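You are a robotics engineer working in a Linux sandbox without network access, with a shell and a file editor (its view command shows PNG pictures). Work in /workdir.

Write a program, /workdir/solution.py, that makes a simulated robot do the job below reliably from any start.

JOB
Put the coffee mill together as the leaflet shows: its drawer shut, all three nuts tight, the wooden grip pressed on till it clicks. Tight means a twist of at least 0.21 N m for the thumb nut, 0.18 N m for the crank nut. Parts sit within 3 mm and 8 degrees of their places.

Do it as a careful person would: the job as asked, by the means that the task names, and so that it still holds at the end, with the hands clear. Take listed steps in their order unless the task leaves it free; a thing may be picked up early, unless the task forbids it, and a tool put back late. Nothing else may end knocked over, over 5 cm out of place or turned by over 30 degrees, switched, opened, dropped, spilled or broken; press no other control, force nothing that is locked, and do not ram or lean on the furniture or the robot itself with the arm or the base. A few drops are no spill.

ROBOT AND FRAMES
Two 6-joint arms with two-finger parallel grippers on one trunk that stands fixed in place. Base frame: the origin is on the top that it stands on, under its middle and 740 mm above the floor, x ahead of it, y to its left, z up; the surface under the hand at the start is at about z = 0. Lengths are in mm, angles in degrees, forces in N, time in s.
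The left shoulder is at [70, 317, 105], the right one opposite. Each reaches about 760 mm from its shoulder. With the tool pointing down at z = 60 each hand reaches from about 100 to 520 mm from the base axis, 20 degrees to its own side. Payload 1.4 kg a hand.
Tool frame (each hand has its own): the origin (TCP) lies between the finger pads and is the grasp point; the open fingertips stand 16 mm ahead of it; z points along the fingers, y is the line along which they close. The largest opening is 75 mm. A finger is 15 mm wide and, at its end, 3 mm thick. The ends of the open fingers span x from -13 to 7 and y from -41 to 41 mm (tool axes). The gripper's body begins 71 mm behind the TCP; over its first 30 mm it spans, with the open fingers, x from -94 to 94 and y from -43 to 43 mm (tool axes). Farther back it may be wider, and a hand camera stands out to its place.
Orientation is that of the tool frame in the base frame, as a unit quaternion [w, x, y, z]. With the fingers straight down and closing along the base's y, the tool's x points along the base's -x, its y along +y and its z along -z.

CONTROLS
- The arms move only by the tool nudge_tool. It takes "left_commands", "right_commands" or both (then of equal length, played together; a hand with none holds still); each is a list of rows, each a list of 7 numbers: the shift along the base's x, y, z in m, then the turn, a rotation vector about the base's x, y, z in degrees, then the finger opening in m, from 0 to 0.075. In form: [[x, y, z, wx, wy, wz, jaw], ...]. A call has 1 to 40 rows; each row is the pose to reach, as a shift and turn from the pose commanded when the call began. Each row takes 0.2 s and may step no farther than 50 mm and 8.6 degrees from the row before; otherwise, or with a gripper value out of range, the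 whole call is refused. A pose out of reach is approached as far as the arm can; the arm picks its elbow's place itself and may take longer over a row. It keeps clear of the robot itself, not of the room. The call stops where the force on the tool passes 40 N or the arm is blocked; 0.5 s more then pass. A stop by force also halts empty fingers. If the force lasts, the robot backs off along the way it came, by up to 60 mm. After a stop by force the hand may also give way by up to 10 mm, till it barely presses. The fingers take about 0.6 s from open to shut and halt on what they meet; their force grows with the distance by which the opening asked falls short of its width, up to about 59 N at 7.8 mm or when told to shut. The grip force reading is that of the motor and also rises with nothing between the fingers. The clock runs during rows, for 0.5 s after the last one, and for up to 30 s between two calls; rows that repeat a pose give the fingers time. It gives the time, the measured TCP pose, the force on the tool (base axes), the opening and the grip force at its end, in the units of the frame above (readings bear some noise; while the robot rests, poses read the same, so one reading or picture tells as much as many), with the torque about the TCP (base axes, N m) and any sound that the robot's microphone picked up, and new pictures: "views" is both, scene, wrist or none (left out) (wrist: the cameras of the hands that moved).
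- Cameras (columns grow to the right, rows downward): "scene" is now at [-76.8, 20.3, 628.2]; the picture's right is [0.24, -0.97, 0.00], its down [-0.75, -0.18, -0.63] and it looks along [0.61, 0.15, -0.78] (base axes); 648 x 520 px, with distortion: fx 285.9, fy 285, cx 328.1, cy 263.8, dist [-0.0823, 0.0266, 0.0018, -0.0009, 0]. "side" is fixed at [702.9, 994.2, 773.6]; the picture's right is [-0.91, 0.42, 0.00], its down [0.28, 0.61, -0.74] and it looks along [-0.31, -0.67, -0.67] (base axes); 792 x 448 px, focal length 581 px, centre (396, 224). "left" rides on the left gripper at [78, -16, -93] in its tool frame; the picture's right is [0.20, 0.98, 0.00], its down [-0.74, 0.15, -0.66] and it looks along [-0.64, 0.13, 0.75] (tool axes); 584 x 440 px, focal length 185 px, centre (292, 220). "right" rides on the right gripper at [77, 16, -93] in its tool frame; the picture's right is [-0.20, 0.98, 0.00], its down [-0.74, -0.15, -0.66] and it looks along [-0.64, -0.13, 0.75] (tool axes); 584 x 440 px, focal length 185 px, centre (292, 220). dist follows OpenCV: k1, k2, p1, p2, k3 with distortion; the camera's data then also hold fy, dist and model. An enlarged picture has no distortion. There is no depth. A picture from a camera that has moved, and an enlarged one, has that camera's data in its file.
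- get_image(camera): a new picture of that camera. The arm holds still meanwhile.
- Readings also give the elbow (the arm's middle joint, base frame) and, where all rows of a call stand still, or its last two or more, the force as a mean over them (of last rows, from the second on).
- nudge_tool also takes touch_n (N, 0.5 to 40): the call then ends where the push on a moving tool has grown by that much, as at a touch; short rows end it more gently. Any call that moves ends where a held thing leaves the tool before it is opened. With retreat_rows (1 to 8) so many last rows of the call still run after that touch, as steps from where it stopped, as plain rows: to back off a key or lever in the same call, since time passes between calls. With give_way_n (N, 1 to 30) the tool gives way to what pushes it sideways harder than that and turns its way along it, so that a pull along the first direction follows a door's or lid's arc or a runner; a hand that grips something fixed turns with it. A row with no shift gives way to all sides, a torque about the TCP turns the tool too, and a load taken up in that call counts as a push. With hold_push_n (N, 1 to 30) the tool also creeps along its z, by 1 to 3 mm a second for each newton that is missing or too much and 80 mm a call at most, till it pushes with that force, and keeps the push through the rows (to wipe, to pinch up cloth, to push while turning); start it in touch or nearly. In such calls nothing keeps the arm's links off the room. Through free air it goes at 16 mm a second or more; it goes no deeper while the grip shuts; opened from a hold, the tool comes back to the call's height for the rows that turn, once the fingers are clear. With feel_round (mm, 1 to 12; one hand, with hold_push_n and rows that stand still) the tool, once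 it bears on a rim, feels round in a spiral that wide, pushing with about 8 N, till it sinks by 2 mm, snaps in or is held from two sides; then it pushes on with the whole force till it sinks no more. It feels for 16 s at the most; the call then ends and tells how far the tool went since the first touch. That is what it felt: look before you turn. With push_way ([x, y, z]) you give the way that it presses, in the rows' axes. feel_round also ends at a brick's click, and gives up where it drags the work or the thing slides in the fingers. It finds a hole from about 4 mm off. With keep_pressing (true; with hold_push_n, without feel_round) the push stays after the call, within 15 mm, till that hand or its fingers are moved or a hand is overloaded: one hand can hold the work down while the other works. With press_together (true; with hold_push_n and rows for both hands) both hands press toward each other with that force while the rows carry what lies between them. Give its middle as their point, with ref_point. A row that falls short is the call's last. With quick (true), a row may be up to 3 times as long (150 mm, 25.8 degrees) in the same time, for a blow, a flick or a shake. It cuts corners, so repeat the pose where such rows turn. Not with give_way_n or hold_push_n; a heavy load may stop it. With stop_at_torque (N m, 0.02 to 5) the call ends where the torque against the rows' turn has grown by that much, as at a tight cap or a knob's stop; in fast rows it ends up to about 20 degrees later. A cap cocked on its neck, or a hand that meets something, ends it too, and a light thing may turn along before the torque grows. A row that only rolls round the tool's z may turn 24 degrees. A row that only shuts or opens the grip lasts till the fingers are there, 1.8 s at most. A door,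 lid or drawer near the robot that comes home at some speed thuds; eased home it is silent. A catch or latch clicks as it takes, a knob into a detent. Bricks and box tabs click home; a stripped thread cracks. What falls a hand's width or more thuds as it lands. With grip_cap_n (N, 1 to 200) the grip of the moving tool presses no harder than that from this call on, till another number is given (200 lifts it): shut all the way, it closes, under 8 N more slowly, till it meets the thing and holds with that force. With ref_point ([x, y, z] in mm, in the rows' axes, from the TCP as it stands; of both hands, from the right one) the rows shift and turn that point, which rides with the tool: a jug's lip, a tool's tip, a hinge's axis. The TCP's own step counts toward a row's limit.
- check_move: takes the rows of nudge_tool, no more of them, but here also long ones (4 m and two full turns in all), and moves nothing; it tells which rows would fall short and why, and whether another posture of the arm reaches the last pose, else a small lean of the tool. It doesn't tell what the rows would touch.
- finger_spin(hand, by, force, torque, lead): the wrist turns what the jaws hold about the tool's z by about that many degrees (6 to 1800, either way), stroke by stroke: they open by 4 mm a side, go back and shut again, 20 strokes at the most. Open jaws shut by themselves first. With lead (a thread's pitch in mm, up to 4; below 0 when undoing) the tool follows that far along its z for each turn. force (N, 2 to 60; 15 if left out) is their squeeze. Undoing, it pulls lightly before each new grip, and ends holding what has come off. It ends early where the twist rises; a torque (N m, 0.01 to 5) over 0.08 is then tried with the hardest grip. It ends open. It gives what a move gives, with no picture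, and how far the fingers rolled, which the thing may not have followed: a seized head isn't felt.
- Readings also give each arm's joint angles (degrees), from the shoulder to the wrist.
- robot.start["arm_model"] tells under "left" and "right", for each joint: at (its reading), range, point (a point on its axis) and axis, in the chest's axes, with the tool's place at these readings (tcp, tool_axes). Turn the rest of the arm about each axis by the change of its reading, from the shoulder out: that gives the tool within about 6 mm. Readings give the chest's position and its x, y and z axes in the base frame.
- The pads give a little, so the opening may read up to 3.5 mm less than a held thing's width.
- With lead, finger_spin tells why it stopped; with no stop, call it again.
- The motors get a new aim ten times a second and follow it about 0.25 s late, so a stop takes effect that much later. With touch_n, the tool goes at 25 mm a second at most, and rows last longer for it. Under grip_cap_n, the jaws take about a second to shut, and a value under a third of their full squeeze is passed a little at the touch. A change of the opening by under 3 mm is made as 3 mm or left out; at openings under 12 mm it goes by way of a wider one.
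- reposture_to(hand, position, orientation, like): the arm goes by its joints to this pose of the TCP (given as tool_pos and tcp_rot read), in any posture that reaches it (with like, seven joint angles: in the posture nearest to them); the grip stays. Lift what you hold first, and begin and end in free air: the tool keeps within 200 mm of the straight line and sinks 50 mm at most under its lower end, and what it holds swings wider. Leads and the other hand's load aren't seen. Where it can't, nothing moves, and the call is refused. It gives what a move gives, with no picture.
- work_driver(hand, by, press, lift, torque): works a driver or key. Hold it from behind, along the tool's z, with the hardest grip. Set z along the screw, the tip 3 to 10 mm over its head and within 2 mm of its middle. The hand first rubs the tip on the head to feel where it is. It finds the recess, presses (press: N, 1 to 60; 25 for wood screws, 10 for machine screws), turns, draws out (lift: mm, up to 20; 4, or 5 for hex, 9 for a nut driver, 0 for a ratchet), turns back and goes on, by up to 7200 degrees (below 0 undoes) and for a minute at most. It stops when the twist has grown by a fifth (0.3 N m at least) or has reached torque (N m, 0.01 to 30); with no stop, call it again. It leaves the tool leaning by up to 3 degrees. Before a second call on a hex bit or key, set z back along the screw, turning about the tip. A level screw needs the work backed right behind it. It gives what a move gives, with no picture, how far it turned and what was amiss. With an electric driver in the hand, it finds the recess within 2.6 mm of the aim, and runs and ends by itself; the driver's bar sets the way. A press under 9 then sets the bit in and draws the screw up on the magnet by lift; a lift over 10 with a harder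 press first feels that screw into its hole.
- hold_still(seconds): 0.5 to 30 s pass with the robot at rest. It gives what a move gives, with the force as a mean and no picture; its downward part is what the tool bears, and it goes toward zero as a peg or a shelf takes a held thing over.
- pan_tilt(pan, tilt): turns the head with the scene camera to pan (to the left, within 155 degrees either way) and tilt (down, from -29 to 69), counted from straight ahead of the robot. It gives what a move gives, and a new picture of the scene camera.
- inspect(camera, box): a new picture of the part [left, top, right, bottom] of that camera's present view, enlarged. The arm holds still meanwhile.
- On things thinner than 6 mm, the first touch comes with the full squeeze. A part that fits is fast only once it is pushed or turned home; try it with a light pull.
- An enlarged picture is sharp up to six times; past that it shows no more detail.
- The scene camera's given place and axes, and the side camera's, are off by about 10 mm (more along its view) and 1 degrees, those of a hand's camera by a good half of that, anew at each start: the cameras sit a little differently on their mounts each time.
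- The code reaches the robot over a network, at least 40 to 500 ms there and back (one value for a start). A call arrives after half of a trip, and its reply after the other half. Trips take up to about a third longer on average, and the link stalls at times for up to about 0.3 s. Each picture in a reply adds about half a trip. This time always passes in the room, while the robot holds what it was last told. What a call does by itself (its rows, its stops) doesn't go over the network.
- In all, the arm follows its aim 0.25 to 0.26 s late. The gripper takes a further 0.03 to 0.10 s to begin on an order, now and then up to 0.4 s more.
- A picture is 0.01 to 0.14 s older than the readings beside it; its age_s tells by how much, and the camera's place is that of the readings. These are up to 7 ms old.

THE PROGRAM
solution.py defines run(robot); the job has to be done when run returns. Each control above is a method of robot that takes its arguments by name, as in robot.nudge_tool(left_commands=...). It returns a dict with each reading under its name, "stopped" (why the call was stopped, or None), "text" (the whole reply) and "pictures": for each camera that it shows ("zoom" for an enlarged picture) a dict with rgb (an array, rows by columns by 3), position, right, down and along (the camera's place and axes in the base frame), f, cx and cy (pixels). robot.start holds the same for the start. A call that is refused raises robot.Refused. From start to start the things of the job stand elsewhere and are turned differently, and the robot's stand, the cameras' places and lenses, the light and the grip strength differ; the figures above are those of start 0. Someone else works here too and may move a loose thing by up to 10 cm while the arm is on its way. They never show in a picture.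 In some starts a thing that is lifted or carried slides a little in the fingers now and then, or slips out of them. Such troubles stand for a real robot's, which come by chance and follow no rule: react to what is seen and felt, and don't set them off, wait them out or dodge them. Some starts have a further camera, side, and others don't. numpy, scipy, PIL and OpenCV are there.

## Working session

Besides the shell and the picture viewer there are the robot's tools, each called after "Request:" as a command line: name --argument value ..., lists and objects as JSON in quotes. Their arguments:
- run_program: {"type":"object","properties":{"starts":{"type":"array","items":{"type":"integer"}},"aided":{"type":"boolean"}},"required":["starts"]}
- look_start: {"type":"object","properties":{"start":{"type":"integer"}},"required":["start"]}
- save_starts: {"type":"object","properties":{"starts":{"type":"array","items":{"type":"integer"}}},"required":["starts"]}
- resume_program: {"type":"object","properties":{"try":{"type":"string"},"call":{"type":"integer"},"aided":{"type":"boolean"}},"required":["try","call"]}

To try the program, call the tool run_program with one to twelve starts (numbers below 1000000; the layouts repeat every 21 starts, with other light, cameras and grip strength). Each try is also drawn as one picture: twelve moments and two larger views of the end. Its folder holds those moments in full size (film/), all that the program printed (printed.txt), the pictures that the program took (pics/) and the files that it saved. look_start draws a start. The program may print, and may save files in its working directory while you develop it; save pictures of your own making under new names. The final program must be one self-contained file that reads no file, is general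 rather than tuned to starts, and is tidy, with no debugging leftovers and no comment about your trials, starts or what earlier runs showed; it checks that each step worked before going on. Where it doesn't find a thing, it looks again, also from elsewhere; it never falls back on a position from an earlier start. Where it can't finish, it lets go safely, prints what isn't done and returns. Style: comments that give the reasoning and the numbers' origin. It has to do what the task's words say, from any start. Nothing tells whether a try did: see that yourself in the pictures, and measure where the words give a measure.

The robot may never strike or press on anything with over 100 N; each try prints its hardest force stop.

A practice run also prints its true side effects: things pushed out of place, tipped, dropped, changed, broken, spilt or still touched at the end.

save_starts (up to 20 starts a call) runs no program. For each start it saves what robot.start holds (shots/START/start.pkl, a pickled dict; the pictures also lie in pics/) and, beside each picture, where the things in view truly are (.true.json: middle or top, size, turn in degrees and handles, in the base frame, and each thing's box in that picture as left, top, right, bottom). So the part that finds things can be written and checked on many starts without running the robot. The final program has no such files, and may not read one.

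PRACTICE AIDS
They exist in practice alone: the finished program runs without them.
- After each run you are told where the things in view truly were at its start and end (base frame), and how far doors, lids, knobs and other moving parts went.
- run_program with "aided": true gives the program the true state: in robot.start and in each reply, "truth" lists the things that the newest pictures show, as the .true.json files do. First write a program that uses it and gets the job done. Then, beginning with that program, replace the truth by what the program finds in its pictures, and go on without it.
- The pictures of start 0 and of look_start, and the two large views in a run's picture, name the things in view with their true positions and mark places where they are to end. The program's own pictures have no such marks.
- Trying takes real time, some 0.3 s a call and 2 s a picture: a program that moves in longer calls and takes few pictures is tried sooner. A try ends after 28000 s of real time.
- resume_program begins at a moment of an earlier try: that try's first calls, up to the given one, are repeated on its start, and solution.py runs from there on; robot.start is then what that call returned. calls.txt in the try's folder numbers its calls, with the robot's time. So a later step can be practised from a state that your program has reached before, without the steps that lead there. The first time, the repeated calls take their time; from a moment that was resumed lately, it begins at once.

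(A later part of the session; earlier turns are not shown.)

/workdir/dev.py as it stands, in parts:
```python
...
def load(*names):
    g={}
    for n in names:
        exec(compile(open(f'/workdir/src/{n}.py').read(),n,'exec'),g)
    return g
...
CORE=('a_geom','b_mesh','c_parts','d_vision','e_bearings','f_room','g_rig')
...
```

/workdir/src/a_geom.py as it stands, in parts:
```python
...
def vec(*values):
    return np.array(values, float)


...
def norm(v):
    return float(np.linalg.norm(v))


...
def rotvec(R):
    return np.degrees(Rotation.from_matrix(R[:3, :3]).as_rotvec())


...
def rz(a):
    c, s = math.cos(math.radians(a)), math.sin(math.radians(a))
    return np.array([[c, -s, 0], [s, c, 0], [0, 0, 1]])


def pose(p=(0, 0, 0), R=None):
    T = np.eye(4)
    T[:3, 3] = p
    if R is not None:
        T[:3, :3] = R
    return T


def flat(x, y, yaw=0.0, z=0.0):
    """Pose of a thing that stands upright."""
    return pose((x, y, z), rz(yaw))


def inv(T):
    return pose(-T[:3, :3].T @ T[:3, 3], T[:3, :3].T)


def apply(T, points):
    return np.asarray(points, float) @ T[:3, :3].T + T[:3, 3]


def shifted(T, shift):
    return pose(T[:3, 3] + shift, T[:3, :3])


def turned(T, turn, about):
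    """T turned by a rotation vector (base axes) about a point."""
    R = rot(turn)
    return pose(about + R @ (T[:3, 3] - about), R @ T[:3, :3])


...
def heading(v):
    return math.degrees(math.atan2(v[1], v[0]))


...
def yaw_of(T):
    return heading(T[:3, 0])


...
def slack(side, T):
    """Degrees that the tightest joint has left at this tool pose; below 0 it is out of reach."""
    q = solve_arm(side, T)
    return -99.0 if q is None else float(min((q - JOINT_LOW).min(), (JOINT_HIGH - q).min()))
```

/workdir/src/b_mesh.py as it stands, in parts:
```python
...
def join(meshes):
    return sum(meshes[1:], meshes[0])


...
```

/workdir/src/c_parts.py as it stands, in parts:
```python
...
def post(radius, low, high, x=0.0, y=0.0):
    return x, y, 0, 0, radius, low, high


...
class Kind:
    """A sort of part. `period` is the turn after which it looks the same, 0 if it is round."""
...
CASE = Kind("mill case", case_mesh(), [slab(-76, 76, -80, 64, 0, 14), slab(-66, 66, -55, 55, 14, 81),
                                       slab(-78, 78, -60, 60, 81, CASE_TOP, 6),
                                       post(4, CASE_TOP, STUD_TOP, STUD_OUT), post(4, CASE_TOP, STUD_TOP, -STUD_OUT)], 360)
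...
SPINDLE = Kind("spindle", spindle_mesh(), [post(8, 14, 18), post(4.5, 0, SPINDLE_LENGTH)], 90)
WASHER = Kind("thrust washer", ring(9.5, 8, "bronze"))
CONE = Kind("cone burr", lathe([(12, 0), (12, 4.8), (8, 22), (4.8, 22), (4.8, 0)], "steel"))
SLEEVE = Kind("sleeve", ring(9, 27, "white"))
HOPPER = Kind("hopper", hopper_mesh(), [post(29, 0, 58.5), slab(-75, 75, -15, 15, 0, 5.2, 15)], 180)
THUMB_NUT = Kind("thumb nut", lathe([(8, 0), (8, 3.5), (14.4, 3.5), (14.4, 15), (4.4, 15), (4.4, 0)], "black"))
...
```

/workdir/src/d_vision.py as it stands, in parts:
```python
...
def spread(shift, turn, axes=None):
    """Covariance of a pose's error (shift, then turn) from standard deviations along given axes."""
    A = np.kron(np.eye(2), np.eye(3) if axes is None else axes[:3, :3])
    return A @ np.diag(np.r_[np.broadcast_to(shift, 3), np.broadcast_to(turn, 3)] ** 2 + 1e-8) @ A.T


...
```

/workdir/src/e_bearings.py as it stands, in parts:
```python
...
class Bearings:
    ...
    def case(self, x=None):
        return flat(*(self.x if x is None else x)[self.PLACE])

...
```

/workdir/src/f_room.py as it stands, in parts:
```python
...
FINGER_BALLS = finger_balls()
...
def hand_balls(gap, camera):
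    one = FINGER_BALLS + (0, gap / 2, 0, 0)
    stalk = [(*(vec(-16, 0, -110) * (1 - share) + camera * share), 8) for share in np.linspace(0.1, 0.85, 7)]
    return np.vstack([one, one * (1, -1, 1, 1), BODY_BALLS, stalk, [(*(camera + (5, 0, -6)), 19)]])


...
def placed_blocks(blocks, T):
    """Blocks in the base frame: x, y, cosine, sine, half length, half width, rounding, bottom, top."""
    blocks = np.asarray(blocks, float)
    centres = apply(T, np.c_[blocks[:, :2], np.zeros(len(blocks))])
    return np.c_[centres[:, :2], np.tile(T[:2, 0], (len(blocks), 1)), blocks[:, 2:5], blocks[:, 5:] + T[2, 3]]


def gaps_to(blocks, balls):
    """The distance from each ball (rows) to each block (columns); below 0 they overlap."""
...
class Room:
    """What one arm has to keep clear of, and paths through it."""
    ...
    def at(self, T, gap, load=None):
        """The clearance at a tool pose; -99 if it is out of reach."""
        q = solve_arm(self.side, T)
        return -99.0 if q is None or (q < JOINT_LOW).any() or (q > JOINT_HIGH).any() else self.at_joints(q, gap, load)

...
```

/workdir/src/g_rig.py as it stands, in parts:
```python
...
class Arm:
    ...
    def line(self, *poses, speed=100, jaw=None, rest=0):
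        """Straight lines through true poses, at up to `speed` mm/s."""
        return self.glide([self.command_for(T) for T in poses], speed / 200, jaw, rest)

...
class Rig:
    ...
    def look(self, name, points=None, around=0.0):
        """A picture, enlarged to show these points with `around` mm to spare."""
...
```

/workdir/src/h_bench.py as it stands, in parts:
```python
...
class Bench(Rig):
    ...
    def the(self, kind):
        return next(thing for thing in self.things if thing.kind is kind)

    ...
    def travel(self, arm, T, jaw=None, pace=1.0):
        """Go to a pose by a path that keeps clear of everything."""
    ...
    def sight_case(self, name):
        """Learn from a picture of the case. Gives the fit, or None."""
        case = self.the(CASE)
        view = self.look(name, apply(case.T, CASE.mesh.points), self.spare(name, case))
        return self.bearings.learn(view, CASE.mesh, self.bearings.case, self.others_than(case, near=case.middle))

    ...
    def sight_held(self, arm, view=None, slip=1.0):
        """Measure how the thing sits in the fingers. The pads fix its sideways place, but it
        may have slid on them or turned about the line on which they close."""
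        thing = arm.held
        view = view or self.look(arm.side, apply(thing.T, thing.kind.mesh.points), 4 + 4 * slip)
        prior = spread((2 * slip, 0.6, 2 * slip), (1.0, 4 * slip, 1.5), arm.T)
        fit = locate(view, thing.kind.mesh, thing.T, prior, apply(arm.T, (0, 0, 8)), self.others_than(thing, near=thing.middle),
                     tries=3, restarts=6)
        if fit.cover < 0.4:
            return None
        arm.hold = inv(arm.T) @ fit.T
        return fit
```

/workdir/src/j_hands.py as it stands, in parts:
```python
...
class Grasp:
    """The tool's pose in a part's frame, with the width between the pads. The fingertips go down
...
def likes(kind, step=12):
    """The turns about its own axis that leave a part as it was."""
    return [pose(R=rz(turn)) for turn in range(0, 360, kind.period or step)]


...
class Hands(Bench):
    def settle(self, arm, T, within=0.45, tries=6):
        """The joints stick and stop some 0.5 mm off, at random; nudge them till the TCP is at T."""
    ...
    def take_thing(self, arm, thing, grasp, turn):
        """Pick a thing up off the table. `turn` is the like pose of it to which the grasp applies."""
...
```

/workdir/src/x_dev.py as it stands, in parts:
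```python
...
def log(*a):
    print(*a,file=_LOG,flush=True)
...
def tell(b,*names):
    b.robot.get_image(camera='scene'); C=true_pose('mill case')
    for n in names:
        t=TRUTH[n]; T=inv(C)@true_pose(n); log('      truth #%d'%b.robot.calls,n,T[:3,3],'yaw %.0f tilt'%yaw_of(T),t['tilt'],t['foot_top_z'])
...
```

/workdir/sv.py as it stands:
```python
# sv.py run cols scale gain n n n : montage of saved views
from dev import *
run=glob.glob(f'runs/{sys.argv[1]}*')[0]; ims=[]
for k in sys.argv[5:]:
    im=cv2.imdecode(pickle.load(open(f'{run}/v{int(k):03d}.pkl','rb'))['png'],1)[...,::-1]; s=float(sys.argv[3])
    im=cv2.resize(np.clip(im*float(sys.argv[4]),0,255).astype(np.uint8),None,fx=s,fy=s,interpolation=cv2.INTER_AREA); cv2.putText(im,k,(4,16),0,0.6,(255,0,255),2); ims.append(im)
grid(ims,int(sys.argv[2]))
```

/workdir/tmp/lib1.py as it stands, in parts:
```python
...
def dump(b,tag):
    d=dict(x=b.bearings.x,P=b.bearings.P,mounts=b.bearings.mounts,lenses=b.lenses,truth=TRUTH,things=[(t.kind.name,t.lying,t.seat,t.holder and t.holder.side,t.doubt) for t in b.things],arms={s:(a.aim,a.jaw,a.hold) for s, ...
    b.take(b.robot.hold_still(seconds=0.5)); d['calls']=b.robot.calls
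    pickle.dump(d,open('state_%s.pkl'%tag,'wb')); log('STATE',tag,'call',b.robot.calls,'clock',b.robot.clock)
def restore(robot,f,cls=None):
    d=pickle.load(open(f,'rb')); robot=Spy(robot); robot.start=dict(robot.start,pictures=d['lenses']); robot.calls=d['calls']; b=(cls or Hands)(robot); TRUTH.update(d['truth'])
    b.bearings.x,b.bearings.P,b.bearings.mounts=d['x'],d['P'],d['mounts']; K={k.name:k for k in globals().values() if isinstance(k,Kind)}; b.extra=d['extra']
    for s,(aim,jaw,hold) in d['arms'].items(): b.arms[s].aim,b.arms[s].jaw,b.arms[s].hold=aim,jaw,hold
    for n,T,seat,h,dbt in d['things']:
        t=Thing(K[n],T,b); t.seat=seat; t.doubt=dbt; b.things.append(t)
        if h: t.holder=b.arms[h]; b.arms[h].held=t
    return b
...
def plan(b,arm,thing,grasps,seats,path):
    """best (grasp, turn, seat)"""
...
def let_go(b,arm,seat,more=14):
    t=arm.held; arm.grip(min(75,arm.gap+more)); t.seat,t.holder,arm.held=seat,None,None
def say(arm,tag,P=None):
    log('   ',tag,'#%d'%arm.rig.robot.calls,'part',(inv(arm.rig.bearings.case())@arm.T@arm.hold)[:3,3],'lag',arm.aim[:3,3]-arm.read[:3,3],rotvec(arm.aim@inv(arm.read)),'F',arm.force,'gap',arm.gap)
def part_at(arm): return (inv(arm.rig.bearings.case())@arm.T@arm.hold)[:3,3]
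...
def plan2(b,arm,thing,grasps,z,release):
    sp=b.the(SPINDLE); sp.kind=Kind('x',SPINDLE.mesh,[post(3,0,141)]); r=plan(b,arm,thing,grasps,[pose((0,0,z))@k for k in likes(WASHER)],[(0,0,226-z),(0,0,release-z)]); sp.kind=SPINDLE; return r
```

```bash
cd /workdir && cat runs/015_start13/log.txt; tail -5 runs/015_start13/printed.txt
```

```text
PLAN thrust washer (np.float64(27.8), 35, 325, 357)
    sight_loose v0 #153 ['thrust washer', 'left'] 0.58 n325 s0.9 [-0.69 -1.85 -0.4  -0.02  0.12  2.4 ]
[ 3.37  0.   18.62] [ 4.7  0.  18.1] [-0.2   0.14  0.03] 17.4
STATE hover call 161 clock 207.3
60 [  0.14  -1.54 264.77] [ -0.84  -1.49 265.  ]
30 [  0.77  -1.72 235.86] [ -0.84  -1.49 236.  ]
6 [  0.57  -0.81 211.74] [ -1.55  -0.79 212.  ]
   peck [ -1.37  -3.6  208.11] [ -1.81  -3.   201.69] [-0.88  0.69  0.89] [-1.15  0.79  0.31] lag 0.8 F 2.6 [-0.14 -0.78] 0
   peck [ -0.39  -4.7  207.12] [ -0.11  -4.98 201.89] [-1.15  1.08  0.88] [-0.73  0.66  0.11] lag 0.6 F 1.8 [-0.13 -2.2 ] 1
   peck [  1.28  -1.52 207.81] [  1.    -1.65 202.38] [-1.41  0.74  0.19] [-1.13  0.87  0.62] lag 0.1 F 2.4 [-0.14 -0.78] 0
   peck [ -0.37   0.96 206.92] [ -0.64   0.23 201.47] [-1.89  0.37  0.08] [-0.91  0.39  0.53] lag 1.0 F 1.7 [-0.14 -0.78] 0
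   peck [  1.63   1.09 207.  ] [  2.77   0.94 201.36] [-1.07  0.25  1.  ] [-2.21  0.4   0.64] lag 1.1 F 1.0 [-0.14 -0.78] 0
   peck [ -1.33   0.03 207.22] [ -1.25  -0.63 201.68] [-0.93  1.3   0.78] [-1.01  0.55  0.32] lag 0.8 F 1.0 [-0.14 -0.78] 0
   peck [ -0.09  -3.6  207.91] [ -0.46  -3.64 201.39] [-0.75  0.69  1.09] [-0.37  0.73  0.61] lag 1.1 F 2.5 [-0.14 -0.78] 0
   peck [  0.32  -2.28 207.73] [  1.12  -1.36 201.89] [-1.87  0.08  1.27] [-1.97 -0.13  1.11] lag 0.6 F 1.7 [-0.14 -0.78] 0
   peck [  2.2   -2.01 207.2 ] [  2.62  -2.42 201.88] [-1.63  0.53  0.8 ] [-1.34  0.23  0.12] lag 0.6 F 1.9 [-0.14 -0.78] 0
   peck [  2.49  -1.29 207.91] [  2.77  -1.55 202.39] [-1.91 -0.19  1.09] [-1.5   0.77  0.61] lag 0.1 F 0.9 [-0.14 -0.78] 0
   peck [ -0.29   1.58 206.91] [ -0.     1.29 201.77] [-1.27  0.46  1.09] [-0.85  0.05  1.23] lag 0.7 F 1.2 [-0.14 -0.78] 1
   peck [ -1.45  -2.95 206.81] [ -1.03  -2.51 201.79] [-1.51  0.74  1.19] [-1.93  0.3   0.21] lag 0.7 F 1.2 [-0.14 -0.78] 1
   peck [ -2.57  -0.26 207.72] [ -5.58   3.29 205.27] [-1.1   0.17  1.28] [-1.64  0.14  0.73] lag -2.6 F 4.6 [-1.56  0.63] 2
   peck [  0.92  -0.75 207.01] [  0.99  -0.81 201.68] [-1.05 -0.04  0.99] [-1.84  0.73  1.32] lag 0.8 F 1.1 [-0.14 -0.78] 0
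   peck [ -0.02  -5.08 207.51] [ -0.4   -4.14 201.89] [-0.81  0.76  0.49] [-1.15  0.52  1.11] lag 0.6 F 2.1 [-0.14 -0.78] 0
   peck [  1.86   0.61 207.21] [  2.43   0.05 202.18] [-2.01  0.02  0.79] [-1.86 -0.13  0.82] lag 0.3 F 1.4 [-0.14 -0.78] 0
   peck [ -1.24  -1.61 207.51] [ -1.53  -1.88 201.69] [-1.02  0.12  0.49] [-0.73  0.38  0.31] lag 0.8 F 1.8 [-0.14 -0.78] 0
   peck [ -2.44  -2.38 207.22] [ -2.46  -2.94 201.79] [-1.23  0.88  0.78] [-0.5   0.73  1.21] lag 0.7 F 2.3 [-0.84 -1.49] 1
   peck [  2.28  -3.21 207.21] [  2.84  -3.05 202.18] [-1.7   0.3   0.79] [-1.55 -0.55  0.82] lag 0.3 F 1.4 [-0.14 -0.78] 0
   peck [  2.43   1.16 207.4 ] [  2.2    0.96 201.57] [-1.16  0.89  0.6 ] [-1.64  0.38  0.43] lag 0.9 F 2.3 [-0.14 -0.78] 0
   peck [ -1.66  -1.9  207.82] [ -2.1   -2.02 201.49] [-2.01  0.39  0.18] [-1.57  0.52  0.51] lag 1.0 F 1.3 [-0.14 -0.78] 1
   peck [  0.21   0.37 207.2 ] [  0.91  -0.02 201.78] [-1.77  0.25  0.8 ] [-1.76 -0.06  1.22] lag 0.7 F 1.4 [-0.14 -0.78] 0
   peck [ -1.51   0.52 206.91] [ -0.    -0.11 201.27] [-0.76  0.81  1.09] [-0.85  0.04  0.73] lag 1.2 F 1.8 [-0.14 -0.78] 0
   peck [ -0.59  -2.39 207.41] [ -0.61  -1.95 201.69] [-0.96  1.6   0.59] [-1.65  0.45  0.31] lag 0.8 F 2.1 [-0.14 -0.78] 0
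   peck [  0.48  -3.87 207.1 ] [  0.47  -4.42 202.29] [-1.32  0.97  0.9 ] [-0.59  0.8   0.71] lag 0.2 F 1.4 [ 0.57 -1.49] 0
   peck [ -2.01  -2.52 207.62] [ -1.53  -2.02 202.09] [-0.95  0.32  0.38] [-0.73  0.52  0.91] lag 0.4 F 1.9 [-0.14 -0.78] 0
   peck [ -0.02  -3.91 207.52] [ -0.03  -3.48 202.3 ] [-0.82  1.    0.48] [-0.81  0.57  0.7 ] lag 0.2 F 1.1 [-0.14 -0.78] 0
   peck [  4.63  -1.02 207.2 ] [  3.84  -0.23 202.28] [-1.94  0.24  0.8 ] [-1.15  0.87  0.72] lag 0.2 F 1.5 [-0.14 -0.78] 0
   peck [ -2.68  -1.07 207.51] [ -1.95  -1.61 201.68] [-1.    0.98  0.49] [-1.02  0.81  0.32] lag 0.8 F 1.3 [-0.14 -0.78] 1
   peck [ -0.89   0.2  208.14] [ -1.23  -0.6  201.99] [-1.37 -0.28  0.86] [-1.03  0.51  1.01] lag 0.5 F 0.8 [-0.14 -0.78] 0
   peck [  3.41   0.73 207.7 ] [  3.68  -0.1  201.57] [-1.43  0.61  1.3 ] [-1.7   0.03  0.43] lag 0.9 F 0.6 [-0.14 -0.78] 0
   peck [ -1.33  -1.95 207.83] [ -1.46  -1.81 202.19] [-0.93  0.45  1.17] [-0.8   0.31  0.81] lag 0.3 F 2.4 [-0.14 -0.78] 0
   peck [  0.41   0.87 206.91] [  0.49   1.09 202.48] [-1.97 -0.25  1.09] [-1.34  0.25  0.52] lag -0.0 F 1.5 [-0.14 -0.78] 0
   peck [ -0.1   -3.03 207.81] [  0.24  -3.5  201.28] [-1.45  0.82  0.19] [-1.08  0.6   0.72] lag 1.2 F 1.8 [-0.14 -0.78] 0
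   peck [ -2.21  -1.59 207.62] [ -4.45   0.35 205.13] [-1.46  0.09  0.38] [-1.35  0.26  0.87] lag -2.5 F 3.4 [-0.85 -0.08] 1
   peck [  2.57  -2.22 207.41] [  2.78  -2.97 201.78] [-1.29  0.02  0.59] [-1.5   0.77  0.22] lag 0.7 F 1.2 [-0.14 -0.78] 0
```

```bash
cd /workdir && python3 - <<'E'
p='src/h_bench.py'; s=open(p).read()
s=s.replace('''prior = spread((2 * slip, 0.6, 2 * slip), (1.0, 4 * slip, 1.5), arm.T)''','''prior = spread((0.15 * slip, 0.6, 1.5 * slip), (1.0, 3 * slip, 1.5), rz(heading(arm.T[:3, 1]) - 90))''')
open(p,'w').write(s)
E
cat >> tmp/lib1.py <<'E'
def ring_down(b,a,t,name,seat,z,release):
    B=b.bearings; top=206
    T=B.case()@seat@inv(a.hold); H=top-z
    a.line(shifted(T,(H+3)*Z),speed=30,rest=1); b.settle(a,shifted(T,(H+3)*Z),0.8,3); say(a,'hover'); tell(b,name,'steel spindle')
    for h in (top-4,top-10,top-16,top-24,release):
        if h<release: continue
        a.line(shifted(T,(h-z)*Z),speed=25,rest=1); say(a,h)
        if a.aim[2,3]-a.read[2,3]<-2.2: break
    tell(b,name,'steel spindle'); b.look('left',t.middle,30); let_go(b,a,seat,10); tell(b,name,'steel spindle')
    a.line(shifted(a.aimed,(top+15-a.T[2,3]+15)*Z)); tell(b,name,'steel spindle'); dump(b,t.kind.name.split()[0])
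def ring_on(b,a,t,name,grasps,z,release):
    B=b.bearings; top=206
    g,turn,seat=plan2(b,a,t,grasps,z,release)
    b.take_thing(a,t,g,turn); log(inv(g.tool)[:3,3],a.hold[:3,3],rotvec(a.hold@g.tool),a.gap)
    b.travel(a,B.case()@seat@pose((0,0,top+12-z))@inv(a.hold)); b.sight_held(a); b.look('left',apply(B.case(),(0,0,top)),25)
    ring_down(b,a,t,name,seat,z,release)
E
cat > tmp/e7.py <<'E'
def run(robot):
    b=restore(robot,'/workdir/runs/015_start13/state_hover.pkl'); a=b.arms['left']; B=b.bearings
    t=b.the(WASHER); P=inv(B.case())@t.T
    ring_down(b,a,t,'thrust washer',flat(0,0,yaw_of(P),85),85,140)
    ring_on(b,a,b.the(CONE),'cone burr',[Grasp(24,1.0,4,l) for l in (30,35,40)],93,140)
    ring_on(b,a,b.the(SLEEVE),'spindle sleeve',[Grasp(18,8,14,l) for l in (30,35,40)],115,135)
E
./mk tmp/lib1.py tmp/e7.py
```

```text
(no output)
```

Request:
resume_program --try "015_start13" --call 161 --aided true

```text
start 13: the program ran to its end; ended at 294 s after 66 calls; force stops 0; side effects: none; picture: runs/016_start13/film.png
truly, at the start (base frame, mm): mill case middle [348.0, 288.0, 55.0], turned -135.0 degrees; grounds drawer middle [540.0, 315.0, 22.0], turned -132.0 degrees; outer burr middle [339.0, 437.0, 11.0], turned -32.0 degrees; steel spindle middle [253.0, 190.0, 81.0], turned -139.0 degrees; thrust washer middle [408.0, 84.0, 4.0], turned -47.0 degrees; cone burr middle [442.0, 199.0, 11.0], turned 55.0 degrees; spindle sleeve middle [296.0, 40.0, 14.0], turned -130.0 degrees; red hopper middle [562.0, 491.0, 29.0], turned 4.0 degrees; hopper cover middle [232.0, 568.0, 8.0], turned 107.0 degrees; notched grind ring middle [340.0, -47.0, 6.0], turned 134.0 degrees; lock ring middle [131.0, 128.0, 4.0], turned 63.0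 degrees; crank arm middle [217.0, 332.0, 14.0], turned -108.0 degrees; thumb nut middle [139.0, -9.0, 8.0], turned -131.0 degrees; thumb nut middle [419.0, 154.0, 8.0], turned 62.0 degrees; crank nut middle [306.0, 131.0, 10.0], turned -130.0 degrees; wooden crank grip middle [145.0, 230.0, 13.0], turned -35.0 degrees
truly, at the end (base frame, mm): mill case middle [348.0, 289.0, 55.0], turned -135.0 degrees; grounds drawer middle [540.0, 315.0, 22.0], turned -132.0 degrees; outer burr middle [353.0, 283.0, 92.0], turned -75.0 degrees; steel spindle middle [354.0, 283.0, 136.0], turned -90.0 degrees; thrust washer middle [353.0, 283.0, 89.0], turned -15.0 degrees; cone burr middle [353.0, 283.0, 104.0], turned 20.0 degrees; spindle sleeve middle [354.0, 283.0, 129.0], turned -86.0 degrees; red hopper middle [562.0, 491.0, 29.0], turned 4.0 degrees; hopper cover middle [232.0, 568.0, 8.0], turned 107.0 degrees; notched grind ring middle [340.0, -47.0, 6.0], turned 134.0 degrees; lock ring middle [131.0, 128.0, 4.0], turned 63.0 degrees; crank arm middle [217.0, 332.0, 14.0], turned -108.0 degrees; thumb nut middle [139.0, -9.0, 8.0], turned -131.0 degrees; thumb nut middle [419.0, 154.0, 8.0], turned 62.0 degrees; crank nut middle [306.0, 131.0, 10.0], turned -130.0 degrees; wooden crank grip middle [144.0, 227.0, 13.0], turned -103.0 degrees
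```

```bash
cd /workdir && cat runs/016_start13/log.txt; tail -5 runs/016_start13/printed.txt
```

```text
    hover #163 part [  0.61  -0.17 208.73] lag [ 1.1  -0.68  0.72] [-0.06 -0.07 -0.03] F [-1.3  0.  -2.4] gap 17.4
      truth #164 thrust washer [ -0.71   1.19 209.  ] yaw 118 tilt 1 [209.0, 218.0]
      truth #164 steel spindle [ 0.    0.49 65.  ] yaw 45 tilt 0 [65.0, 206.0]
    202 #165 part [ -0.09  -1.15 201.19] lag [ 0.71 -0.86  0.79] [ 0.01 -0.19 -0.21] F [ 1.4 -0.5  1.9] gap 17.4
    196 #166 part [  0.41  -1.5  195.46] lag [ 1.29 -0.76  0.51] [-0.01 -0.24 -0.16] F [ 1.1 -0.3  2.4] gap 17.4
    190 #167 part [ -0.33  -0.64 190.14] lag [ 0.17 -0.66 -0.17] [-0.05 -0.19 -0.13] F [ 2.6 -0.9  2.1] gap 17.4
    182 #168 part [  0.06  -0.74 181.92] lag [ 0.54 -0.46  0.06] [-0.05 -0.12 -0.13] F [-0.3  0.5  0.6] gap 17.4
    140 #169 part [  0.61  -1.13 139.61] lag [ 1.19 -0.35  0.36] [-0.07 -0.19 -0.08] F [1.6 0.4 1.1] gap 17.4
      truth #170 thrust washer [ -0.71  -0.22 140.  ] yaw 118 tilt 1 [140.0, 149.0]
      truth #170 steel spindle [ 0.    0.49 65.  ] yaw 45 tilt 0 [65.0, 206.0]
      truth #173 thrust washer [ 0.71 -0.22 85.  ] yaw 120 tilt 0 [85.0, 93.0]
      truth #173 steel spindle [ 0.    0.49 65.  ] yaw 45 tilt 0 [65.0, 206.0]
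      truth #175 thrust washer [ 0.71 -0.22 85.  ] yaw 120 tilt 0 [85.0, 93.0]
      truth #175 steel spindle [ 0.    0.49 65.  ] yaw 45 tilt 0 [65.0, 206.0]
STATE thrust call 176 clock 224.3
PLAN cone burr (np.float64(26.8), 35, 31, 357)
    sight_loose v1 #178 ['cone burr', 'left'] 0.58 n291 s0.9 [ 0.38  0.33  0.54 -0.08  0.02  0.94]
    sight_held v2 #183 ['left'] 0.67 n430 s1.4 [-0.07  0.44 -0.71  0.17  0.13  0.05]
[ 2.85  0.   18.37] [ 3.06  0.45 18.9 ] [-0.34  0.27  0.07] 22.1
    sight_held v3 #185 ['left'] 0.69 n430 s0.8 [ 0.13  0.04 -0.05  0.09  0.1  -0.21]
    hover #189 part [ -0.31  -0.33 208.86] lag [ 1.44 -1.19  1.71] [-0.29 -0.3   0.29] F [-2.  -0.9 -1.8] gap 22.1
      truth #190 cone burr [  1.41  -0.93 209.  ] yaw 155 tilt 0 [209.0, 231.0]
      truth #190 steel spindle [ 0.    0.49 65.  ] yaw 45 tilt 0 [65.0, 206.0]
    202 #191 part [  0.19  -0.55 200.8 ] lag [ 0.43 -0.21  1.13] [-0.29 -0.42  0.29] F [ 2.  -0.8  1.6] gap 22.1
    196 #192 part [ -0.26  -1.39 195.48] lag [ 0.71 -1.11  0.45] [-0.28 -0.42  0.14] F [ 2.5 -1.   1.2] gap 22.1
    190 #193 part [ -0.13  -1.35 189.87] lag [ 0.79 -1.01  0.07] [-0.29 -0.35  0.24] F [ 1.3 -0.4  1.3] gap 22.1
    182 #194 part [ -0.14  -1.48 181.23] lag [ 0.86 -1.11  0.7 ] [-0.29 -0.42  0.24] F [1.2 0.6 1.5] gap 22.1
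    140 #195 part [ -0.5   -1.41 139.16] lag [ 0.6 -1.3  0.8] [-0.31 -0.25  0.23] F [1.  0.3 1.8] gap 22.1
      truth #196 cone burr [  1.41  -2.34 139.  ] yaw 155 tilt 0 [139.0, 161.0]
      truth #196 steel spindle [ 0.71 -1.64 65.  ] yaw 45 tilt 2 [65.0, 206.0]
      truth #199 cone burr [ 0.71 -0.22 93.  ] yaw 155 tilt 0 [93.0, 115.0]
      truth #199 steel spindle [ 0.    0.49 65.  ] yaw 45 tilt 0 [65.0, 206.0]
      truth #201 cone burr [ 0.71 -0.22 93.  ] yaw 155 tilt 0 [93.0, 115.0]
      truth #201 steel spindle [ 0.    0.49 65.  ] yaw 45 tilt 0 [65.0, 206.0]
STATE cone call 202 clock 261.4
PLAN sleeve (np.float64(34.2), 40, 314, 357)
    sight_loose v6 #204 ['sleeve', 'left'] 0.67 n449 s1.9 [ 0.75 -0.02  0.96 -0.25  0.03  1.81]
    sight_held v7 #208 ['left'] 0.65 n313 s1.4 [ 0.32  0.07  0.63  0.25 -0.36  0.22]
[ 9.47  0.   22.41] [ 8.14  0.41 21.85] [-0.16 -0.02  0.16] 16.9
    sight_held v8 #210 ['left'] 0.68 n179 s1.7 [ 0.25  0.05 -0.12 -0.06  0.66  0.  ]
    hover #214 part [  0.88  -0.04 209.02] lag [ 1.57 -0.7   0.13] [ 0.14 -0.13  0.15] F [-0.5  0.1  1.5] gap 16.9
      truth #215 spindle sleeve [  0.71  -0.22 209.  ] yaw 48 tilt 1 [209.0, 236.0]
      truth #215 steel spindle [ 0.    0.49 65.  ] yaw 45 tilt 0 [65.0, 206.0]
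    202 #216 part [  0.16  -0.5  200.96] lag [ 0.38 -0.28  1.  ] [ 0.1  -0.3  -0.02] F [ 1.5 -0.3  1.2] gap 16.9
    196 #217 part [ -0.08  -0.68 194.84] lag [ 0.35 -0.58  1.13] [ 0.1  -0.25 -0.07] F [1.5 0.1 1.9] gap 16.9
    190 #218 part [ -0.15  -0.44 189.42] lag [ 0.12 -0.47  0.55] [ 0.1  -0.25  0.09] F [ 0.9 -0.1  2.8] gap 16.9
    182 #219 part [  0.18  -0.78 181.39] lag [ 0.59 -0.47  0.58] [ 0.1  -0.28  0.04] F [ 2.2 -0.3  1.3] gap 16.9
    135 #220 part [ -0.5   -1.51 134.6 ] lag [ 0.67 -1.46  0.39] [ 0.13 -0.13 -0.15] F [ 2.3 -0.8  0.4] gap 16.9
      truth #221 spindle sleeve [  0.    -0.93 135.  ] yaw 48 tilt 1 [135.0, 162.0]
      truth #221 steel spindle [ 0.71 -0.22 65.  ] yaw 45 tilt 0 [65.0, 206.0]
      truth #224 spindle sleeve [  0.     0.49 115.  ] yaw 49 tilt 0 [115.0, 142.0]
      truth #224 steel spindle [ 0.    0.49 65.  ] yaw 45 tilt 0 [65.0, 206.0]
      truth #226 spindle sleeve [  0.     0.49 115.  ] yaw 49 tilt 0 [115.0, 142.0]
      truth #226 steel spindle [ 0.    0.49 65.  ] yaw 45 tilt 0 [65.0, 206.0]
STATE sleeve call 227 clock 293.8
```

```bash
cd /workdir && cat > tmp/e7.py <<'E'
def run(robot):
    b=restore(robot,'/workdir/runs/016_start13/state_sleeve.pkl'); a=b.arms['left']; B=b.bearings
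    t=b.the(HOPPER); name='red hopper'
    grasps=[Grasp(57,low,20,l,f,cost=0) for l in (30,35,40,45) for f in range(0,180,15) for low in (25,35)]
    sp=b.the(SPINDLE); sp.kind=Kind('x',SPINDLE.mesh,[post(3,0,141)])
    g,turn,seat=plan(b,a,t,grasps,[pose((0,0,89))@k for k in likes(HOPPER)],[(0,0,124),(0,0,0)]); sp.kind=SPINDLE
    b.take_thing(a,t,g,turn); log(inv(g.tool)[:3,3],a.hold[:3,3],rotvec(a.hold@g.tool),a.gap)
    b.travel(a,B.case()@seat@pose((0,0,124))@inv(a.hold)); b.sight_held(a); b.sight_case('left'); tell(b,name)
    T=B.case()@seat@inv(a.hold)
    a.line(shifted(T,27*Z),speed=60,rest=1); say(a,'hover'); b.sight_case('left'); b.sight_held(a); b.look('left',t.middle,80); tell(b,name); dump(b,'hover')
    T=B.case()@seat@inv(a.hold)
    for h in (22,16,8,0,-1.5):
        a.line(shifted(T,h*Z),speed=25,rest=1); say(a,h); tell(b,name)
        if a.aim[2,3]-a.read[2,3]<-2.2: break
    let_go(b,a,seat,14); tell(b,name); a.line(shifted(a.aimed,100*Z)); tell(b,name); b.sight_case('left'); dump(b,'hopper')
E
./mk tmp/lib1.py tmp/e7.py
```

```text
(no output)
```

Request:
resume_program --try "016_start13" --call 227 --aided true

```text
start 13: the program ran to its end; ended at 329 s after 32 calls; force stops 0; side effects: none; picture: runs/017_start13/film.png
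truly, at the start (base frame, mm): mill case middle [348.0, 288.0, 55.0], turned -135.0 degrees; grounds drawer middle [540.0, 315.0, 22.0], turned -132.0 degrees; outer burr middle [339.0, 437.0, 11.0], turned -32.0 degrees; steel spindle middle [253.0, 190.0, 81.0], turned -139.0 degrees; thrust washer middle [408.0, 84.0, 4.0], turned -47.0 degrees; cone burr middle [442.0, 199.0, 11.0], turned 55.0 degrees; spindle sleeve middle [296.0, 40.0, 14.0], turned -130.0 degrees; red hopper middle [562.0, 491.0, 29.0], turned 4.0 degrees; hopper cover middle [232.0, 568.0, 8.0], turned 107.0 degrees; notched grind ring middle [340.0, -47.0, 6.0], turned 134.0 degrees; lock ring middle [131.0, 128.0, 4.0], turned 63.0 degrees; crank arm middle [217.0, 332.0, 14.0], turned -108.0 degrees; thumb nut middle [139.0, -9.0, 8.0], turned -131.0 degrees; thumb nut middle [419.0, 154.0, 8.0], turned 62.0 degrees; crank nut middle [306.0, 131.0, 10.0], turned -130.0 degrees; wooden crank grip middle [145.0, 230.0, 13.0], turned -35.0 degrees
truly, at the end (base frame, mm): mill case middle [348.0, 289.0, 55.0], turned -135.0 degrees; grounds drawer middle [540.0, 315.0, 22.0], turned -132.0 degrees; outer burr middle [353.0, 283.0, 92.0], turned -75.0 degrees; steel spindle middle [354.0, 283.0, 136.0], turned -90.0 degrees; thrust washer middle [353.0, 283.0, 89.0], turned -15.0 degrees; cone burr middle [353.0, 283.0, 104.0], turned 20.0 degrees; spindle sleeve middle [354.0, 283.0, 129.0], turned -86.0 degrees; red hopper middle [354.0, 283.0, 118.0], turned 45.0 degrees; hopper cover middle [232.0, 568.0, 8.0], turned 107.0 degrees; notched grind ring middle [340.0, -47.0, 6.0], turned 134.0 degrees; lock ring middle [131.0, 128.0, 4.0], turned 63.0 degrees; crank arm middle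 [217.0, 332.0, 14.0], turned -108.0 degrees; thumb nut middle [139.0, -9.0, 8.0], turned -131.0 degrees; thumb nut middle [419.0, 154.0, 8.0], turned 62.0 degrees; crank nut middle [306.0, 131.0, 10.0], turned -130.0 degrees; wooden crank grip middle [144.0, 227.0, 13.0], turned -103.0 degrees
```

```bash
cd /workdir && cat runs/017_start13/log.txt; tail -5 runs/017_start13/printed.txt
```

```text
PLAN hopper (np.float64(36.5), 45, 334, 15)
    sight_loose v0 #229 ['hopper', 'left'] 0.73 n411 s1.8 [ 1.9  -2.54 -1.85  0.03  0.43 -0.82]
    sight_held v1 #233 ['left'] 0.67 n437 s3.0 [ 0.67  0.47  0.36 -0.09  0.81  0.62]
[30.95 -0.   39.35] [31.1   0.37 39.53] [ 0.02  0.91 -0.73] 56.9
    sight_held v2 #235 ['left'] 0.71 n437 s1.4 [ 0.25 -0.21 -0.09  0.1   0.   -0.18]
    sight_case v3 #236 ['left'] None
      truth #237 red hopper [  3.54  -1.64 206.  ] yaw 180 tilt 1 [206.0, 267.0]
    hover #238 part [  3.68  -5.59 112.12] lag [ 5.49 -1.16  3.72] [-0.29 -1.31  0.03] F [ 1.7 -1.  -0.3] gap 56.9
    sight_case v4 #239 ['left'] 0.87 n125 s2.2 [-0.25  0.85  0.25  0.05  0.04  0.19]
    sight_held v5 #240 ['left'] 0.74 n247 s0.2 [ 0.02 -0.02 -0.03  0.11  0.12 -0.02]
      truth #242 red hopper [  4.24  -3.76 110.  ] yaw 180 tilt 1 [110.0, 171.0]
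STATE hover call 243 clock 314.7
    22 #244 part [  1.72  -2.6  108.79] lag [ 2.44 -0.47  2.12] [-0.23 -0.77  0.13] F [ 0.2 -1.2  2.2] gap 56.9
      truth #245 red hopper [  2.83  -0.93 109.  ] yaw 180 tilt 1 [109.0, 168.0]
    16 #246 part [  1.    -1.4  102.32] lag [ 1.31 -0.16  2.63] [-0.16 -0.48 -0.01] F [ 3.1 -0.8 -0.1] gap 56.9
      truth #247 red hopper [  0.71  -0.22 102.  ] yaw 180 tilt 0 [102.0, 161.0]
    8 #248 part [ 1.04 -1.44 95.33] lag [ 1.47 -0.26  1.63] [-0.05 -0.34 -0.03] F [ 2.3 -0.9 -0.1] gap 56.9
      truth #249 red hopper [ 1.41 -0.93 95.  ] yaw 180 tilt 0 [95.0, 153.0]
    0 #250 part [ 0.14 -0.99 89.16] lag [ 0.74 -0.55 -0.17] [-0.07 -0.08 -0.05] F [ 1.  -0.9  4.4] gap 56.9
      truth #251 red hopper [ 0.71 -0.22 89.  ] yaw 180 tilt 0 [89.0, 148.0]
    -1.5 #252 part [-0.54 -0.18 88.61] lag [ 0.03 -0.45 -1.07] [-0.08  0.33  0.1 ] F [-1.8  0.7  4.6] gap 56.9
      truth #253 red hopper [ 0.    0.49 89.  ] yaw 180 tilt 0 [89.0, 148.0]
      truth #255 red hopper [ 0.    0.49 89.  ] yaw 180 tilt 0 [89.0, 148.0]
      truth #257 red hopper [ 0.    0.49 89.  ] yaw 180 tilt 0 [89.0, 148.0]
    sight_case v7 #258 ['left'] None
STATE hopper call 259 clock 329.1
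```

```bash
cd /workdir && cat >> tmp/lib1.py <<'E'
def arc_of(b,a,t,g,P,gap):
    room=b.room(a,skip=[t]); ok=[]
    for th in range(0,360,10):
        T=P@pose(R=rz(th))@g.tool; ok.append(slack(a.side,T)>3 and room.at(T,gap)>1)
    best=(0,0)
    for i in range(36):
        n=0
        while n<36 and ok[(i-n)%36]: n+=1
        best=max(best,(n,i))
    return best[1]*10,(best[0]-1)*10
def nut_truth(b,P):
    b.robot.get_image(camera='scene')
    c=[x for x in b.robot.truth if x['name'].endswith('nut') and norm(vec(*x['centre'][:2])-P[:2,3])<25]
    return [(x['centre'],x['yaw'],x['tilt'],x['foot_top_z']) for x in c]
def tsay(a,tag): log('   ',tag,'#%d'%a.rig.robot.calls,part_at(a),'lag',a.aim[:3,3]-a.read[:3,3],rotvec(a.aim@inv(a.read)),'F',a.force,'M',a.rig.robot.last[a.side+'_torque'],'gap',a.gap)
E
cat > tmp/e7.py <<'E'
def run(robot):
    b=restore(robot,'/workdir/runs/017_start13/state_hopper.pkl'); a=b.arms['left']; B=b.bearings
    t=[x for x in b.things if x.kind is THUMB_NUT][1]
    for sx in (60,-60):
        for l in (0,10,20,30,40,45):
            log(sx,l,arc_of(b,a,t,Grasp(28.8,5,8,l),B.case()@pose((sx,0,95)),36))
    sx=60; g=Grasp(28.8,5,8,30); P=B.case()@pose((sx,0,95)); th,span=arc_of(b,a,t,g,P,36)
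    seat=flat(sx,0,th,95)
    g,turn,seat=plan(b,a,t,[g],[seat],[(0,0,0),(0,0,25)])
    b.take_thing(a,t,g,turn); log(inv(g.tool)[:3,3],a.hold[:3,3],rotvec(a.hold@g.tool),a.gap)
    b.travel(a,B.case()@seat@pose((0,0,24))@inv(a.hold)); b.sight_held(a); b.sight_case('left'); b.look('left',apply(P,(0,0,15)),30); dump(b,'hover')
    T=B.case()@seat@inv(a.hold)
    a.line(shifted(T,17*Z),speed=25,rest=1); b.settle(a,shifted(T,17*Z),0.6,4)
    for h in (17,12,9,6,3,0):
        a.line(shifted(T,h*Z),speed=25,rest=1); tsay(a,h); log(nut_truth(b,P))
        if a.aim[2,3]-a.read[2,3]<-1.5: break
    b.look('left',apply(P,(0,0,15)),30); dump(b,'on')
    T=shifted(T,h*Z)
    for k in range(10,span+1,20):
        a.line(turned(T,-(k-10)*Z,P[:3,3]),turned(T,-k*Z,P[:3,3]),rest=1); tsay(a,k); log(nut_truth(b,P))
    b.look('left',apply(P,(0,0,15)),30); dump(b,'turned')
E
./mk tmp/lib1.py tmp/e7.py
```

```text
(no output)
```

Request:
resume_program --try "017_start13" --call 259 --aided true

```text
start 13: the program ran to its end; ended at 362 s after 30 calls; force stops 0; side effects: mill nut1 is still touched; picture: runs/018_start13/film.png
truly, at the start (base frame, mm): mill case middle [348.0, 288.0, 55.0], turned -135.0 degrees; grounds drawer middle [540.0, 315.0, 22.0], turned -132.0 degrees; outer burr middle [339.0, 437.0, 11.0], turned -32.0 degrees; steel spindle middle [253.0, 190.0, 81.0], turned -139.0 degrees; thrust washer middle [408.0, 84.0, 4.0], turned -47.0 degrees; cone burr middle [442.0, 199.0, 11.0], turned 55.0 degrees; spindle sleeve middle [296.0, 40.0, 14.0], turned -130.0 degrees; red hopper middle [562.0, 491.0, 29.0], turned 4.0 degrees; hopper cover middle [232.0, 568.0, 8.0], turned 107.0 degrees; notched grind ring middle [340.0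, -47.0, 6.0], turned 134.0 degrees; lock ring middle [131.0, 128.0, 4.0], turned 63.0 degrees; crank arm middle [217.0, 332.0, 14.0], turned -108.0 degrees; thumb nut middle [139.0, -9.0, 8.0], turned -131.0 degrees; thumb nut middle [419.0, 154.0, 8.0], turned 62.0 degrees; crank nut middle [306.0, 131.0, 10.0], turned -130.0 degrees; wooden crank grip middle [145.0, 230.0, 13.0], turned -35.0 degrees
truly, at the end (base frame, mm): mill case middle [348.0, 288.0, 55.0], turned -135.0 degrees; grounds drawer middle [540.0, 315.0, 22.0], turned -132.0 degrees; outer burr middle [353.0, 283.0, 92.0], turned -75.0 degrees; steel spindle middle [354.0, 283.0, 136.0], turned -90.0 degrees; cone burr middle [353.0, 283.0, 104.0], turned 20.0 degrees; spindle sleeve middle [354.0, 283.0, 129.0], turned -86.0 degrees; red hopper middle [354.0, 283.0, 118.0], turned 45.0 degrees; hopper cover middle [232.0, 568.0, 8.0], turned 107.0 degrees; notched grind ring middle [340.0, -47.0, 6.0], turned 134.0 degrees; lock ring middle [131.0, 128.0, 4.0], turned 63.0 degrees; crank arm middle [217.0, 332.0, 14.0], turned -108.0 degrees; thumb nut middle [139.0, -9.0, 8.0], turned -131.0 degrees; thumb nut middle [311.0, 240.0, 110.0], turned 108.0 degrees; crank nut middle [306.0, 131.0, 10.0], turned -130.0 degrees; wooden crank grip middle [144.0, 227.0, 13.0], turned -103.0 degrees; spindle block middle [253.0, 190.0, 13.0], turned -139.0 degrees
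```

```bash
cd /workdir && cat runs/018_start13/log.txt; tail -5 runs/018_start13/printed.txt
```

```text
60 0 (60, 50)
60 10 (40, 30)
60 20 (20, 0)
60 30 (200, 40)
60 40 (200, 110)
60 45 (200, 110)
-60 0 (240, 50)
-60 10 (220, 30)
-60 20 (200, 10)
-60 30 (90, 20)
-60 40 (90, 30)
-60 45 (90, 30)
PLAN thumb nut (np.float64(19.0), 30, 350, 65)
    sight_loose v0 #261 ['thumb nut', 'left'] 0.47 n455 s0.7 [-0.45 -0.1   0.38  0.03 -0.03 -1.91]
    sight_held v1 #265 ['left'] 0.44 n240 s1.2 [0.09 0.64 0.43 0.16 1.29 0.27]
[ 4.55  0.   21.62] [ 4.51  0.65 21.27] [ 0.18  1.38 -0.3 ] 28.1
    sight_held v2 #267 ['left'] 0.47 n239 s0.4 [-0.06  0.02 -0.04 -0.24 -0.31 -0.18]
    sight_case v3 #268 ['left'] 0.68 n332 s2.3 [ 1.18  0.34  0.37 -0.06 -0.17  0.03]
STATE hover call 270 clock 344.9
    17 #274 [ 59.89  -1.04 110.18] lag [ 0.62 -0.74  1.82] [-0.2  -0.08 -0.05] F [ 1.7 -1.8  0.4] M [0.02, -0.01, 0.02] gap 28.1
[([311.0, 242.0, 117.0], 137.0, 2, [109.0, 125.0])]
    12 #276 [ 60.59  -0.47 107.98] lag [ 0.82  0.06 -0.98] [0.05 0.22 0.  ] F [ 1.4 -2.2  5.1] M [0.08, 0.03, 0.0] gap 28.1
[([311.0, 241.0, 115.0], 137.0, 2, [107.0, 123.0])]
    9 #278 [ 61.06   0.19 103.46] lag [0.61 0.77 0.52] [ 0.31 -0.03 -0.04] F [-0.9 -0.9 -0.4] M [0.01, 0.22, 0.07] gap 28.1
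[([311.0, 240.0, 110.0], 137.0, 0, [102.0, 118.0])]
    6 #280 [ 61.06   0.27 103.07] lag [ 0.6   0.87 -2.08] [0.19 0.07 0.24] F [ 2.  -2.8  9.5] M [-0.11, 0.24, -0.01] gap 28.1
[([311.0, 240.0, 110.0], 137.0, 0, [102.0, 118.0])]
STATE on call 283 clock 356.0
    10 #284 [ 60.52  -0.01 102.93] lag [ 0.39  0.3  -1.94] [ 0.17  0.05 -0.09] F [ 0.2 -3.2  8.6] M [0.05, 0.2, 0.04] gap 28.1
[([311.0, 240.0, 110.0], 128.0, 0, [102.0, 117.0])]
    30 #286 [ 60.55  -0.75 102.62] lag [ 0.98 -0.2  -1.61] [ 0.06  0.1  -0.02] F [-0.8 -4.2  9. ] M [0.08, 0.04, 0.04] gap 28.1
[([311.0, 240.0, 110.0], 108.0, 0, [102.0, 117.0])]
STATE turned call 289 clock 362.2
```

```bash
cd /workdir && cat > tmp/t.py <<'E'
from dev import *
g=load(*CORE,'h_bench','j_hands'); globals().update(g)
mount=vec(78,-16,-93)
def room_for(C,items):
    return Room('left',mount,[placed_blocks(k.blocks,C@T) for k,T in items],None)
# hand-only clearance round a stud, by the tool's facing (0 = toward the spindle)
C=np.eye(4); bl=np.vstack([placed_blocks(k.blocks,T) for k,T in [(CASE,C),(HOPPER,pose((0,0,89))),(SPINDLE,pose((0,0,65))),(THUMB_NUT,pose((60,0,94.2)))]])
H=hand_balls(35,mount)
print('    ',' '.join('%4d'%f for f in range(-180,180,15)))
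for lean in (-30,-20,-10,0,10,20,30,35,40,45,50,55,60):
    out=[]
    for f in range(-180,180,15):
        T=pose((-60,0,94.2))@Grasp(28.8,5,8,lean,f).tool
        h=np.c_[apply(T,H[:,:3]),H[:,3]]; G=gaps_to(bl,h); G=G[:,[5,7,8,2]]; k=np.unravel_index(G.argmin(),G.shape)[0]
        out.append('%3d%s'%(G.min(),'f' if k<2*len(FINGER_BALLS) else 'b' if k<len(H)-8 else 'c'))
    print('%4d'%lean,' '.join(out))
# reachable facings (relative to the radial direction) by radius and lean
for z in (102,200):
  for lean in (0,10,20,30,40,45,50,55,60):
    out=[]
    for r in range(200,520,40):
        ok=[f for f in range(-180,180,5) if slack('left',pose((60+r,300,z))@Grasp(28.8,5,8,lean,f).tool)>2]
        out.append('%d:%4d..%-4d%s'%(r,min(ok),max(ok),' ' if len(ok)==(max(ok)-min(ok))//5+1 else '*') if ok else '%d:    --     '%r)
    print(z,'%3d'%lean,' '.join(out))
E
./py tmp/t.py; ./py sv.py 018 3 0.8 1.6 0 1 2 4 5 6
```

```text
     -180 -165 -150 -135 -120 -105  -90  -75  -60  -45  -30  -15    0   15   30   45   60   75   90  105  120  135  150  165
 -30   9f   9f   9f   9f   9f   8f   2f  -4f -11f -18f -29f -26f -16b -26f -29f -18f -11f  -4f   2f   8f   9f   9f   9f   9f
 -20   9f   9f   9f   9f   9f   6f   1f  -3f -10f -17f -24f -24f -20b -24f -24f -17f -10f  -3f   1f   6f   9f   9f   9f   9f
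 -10   5c  10f  10f  10f   7f   2f   0f  -2f  -7f -16f -18f -22b -33b -22b -18f -16f  -7f  -2f   0f   2f   7f  10f   6c   2c
   0   2c  10f  10f   6f   2f   0f   0f  -1f  -7f -12f -13f -16b -19b -16b -13f -12f  -7f  -1f   0f   0f   2f   6f   7c  -2c
  10  -2c  10f   4f   0f  -2f  -1f   0f  -1f  -4f -10b -12f -15b -17b -15b -12f -10b  -4f  -1f   0f  -1f  -2f   0f   4f  -6c
  20  -5c   2f  -2f  -5f  -5f  -2f   0f   0f  -3f  -7b -12f  -3b  -1b  -3b -12f  -7b  -3f   0f   0f  -2f  -5f  -5f  -2f  -2c
  30  -6c  -5f  -7f  -9f  -7f  -3f   1f   1f   0f  -4f   0f  10f  10f  10f   0f  -4f   0f   1f   1f  -3f  -7f  -9f  -7f  -5f
  35  -6c  -9f -10f -11f  -9f  -2f   2f   2f   3f   2f   9f  10f  10f  10f   9f   2f   3f   2f   2f  -2f  -9f -11f -10f  -9f
  40 -12b -11f -14b -13f -11f  -2f   2f   4f   5f   9f  10f  10f  10f  10f  10f   9f   5f   4f   2f  -2f -11f -13f -14b -11f
  45 -21b -17b -14f -14f -10f  -2f   3f   5f   8f  10f  10f  10f  10f  10f  10f  10f   8f   5f   3f  -2f -10f -14f -14f -17b
  50 -28b -21b -18f -18f -10f  -1f   4f   7f  10f  10f  10f  10f  10f  10f  10f  10f  10f   7f   4f  -1f -10f -18f -18f -21b
  55 -32b -20b -21f -21f -11f  -1f   4f   8f  10f  10f  10f  10f  10f  10f  10f  10f  10f   8f   4f  -1f -11f -21f -21f -20b
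  60 -24b -21f -25f -21f -10f   0f   5f   9f  10f  10f  10f  10f  10f  10f  10f  10f  10f   9f   5f   0f -10f -21f -25f -21f
102   0 200:-120..120   240:-120..120   280:-120..120   320:-115..115   360:-115..115   400:-115..115 * 440:    --      480:    --     
102  10 200:-110..110   240:-110..110   280:-110..110   320:-110..110   360:-110..110   400: -85..85    440: -35..35    480:    --     
102  20 200: -95..95    240:-100..100   280:-100..100   320:-100..100   360: -90..90    400: -85..85    440: -70..70    480: -50..50   
102  30 200: -85..85    240: -90..90    280: -90..90    320: -90..90    360: -85..85    400: -80..80    440: -75..75    480: -65..65   
102  40 200: -75..75    240: -80..80    280: -85..85    320: -85..85    360: -80..80    400: -80..80    440: -75..75    480: -70..70   
102  45 200: -70..70    240: -80..80    280: -80..80    320: -80..80    360: -80..80    400: -80..80    440: -75..75    480: -70..70   
102  50 200: -65..65    240: -75..75    280: -80..80    320: -80..80    360: -80..80    400: -75..75    440: -75..75    480: -70..70   
102  55 200: -60..60    240: -70..70    280: -75..75    320: -75..75    360: -75..75    400: -75..75    440: -75..75    480: -70..70   
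102  60 200: -60..60    240: -65..65    280: -70..70    320: -75..75    360: -75..75    400: -75..75    440: -75..75    480: -70..70   
200   0 200:    --      240:    --      280:    --      320:    --      360:    --      400:    --      440:    --      480:    --     
200  10 200:    --      240:    --      280:    --      320:    --      360:    --      400:    --      440:    --      480:    --     
200  20 200: -15..15    240: -30..30    280: -35..35    320: -35..35    360: -25..25    400:    --      440:    --      480:    --     
200  30 200: -40..40    240: -45..45    280: -50..50    320: -55..55    360: -50..50    400: -45..45    440: -40..40    480: -15..15   
200  40 200: -45..45    240: -50..50    280: -55..55    320: -60..60    360: -60..60    400: -55..55    440: -55..55    480: -45..45   
200  45 200: -45..45    240: -50..50    280: -60..60    320: -60..60    360: -60..60    400: -60..60    440: -55..55    480: -50..50   
200  50 200: -40..40    240: -50..50    280: -60..60    320: -60..60    360: -60..60    400: -60..60    440: -60..60    480: -55..55   
200  55 200: -40..40    240: -50..50    280: -60..60    320: -60..60    360: -65..65    400: -65..65    440: -60..60    480: -60..60   
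200  60 200: -40..40    240: -50..50    280: -55..55    320: -60..60    360: -65..65    400: -65..65    440: -65..65    480: -60..60   
```

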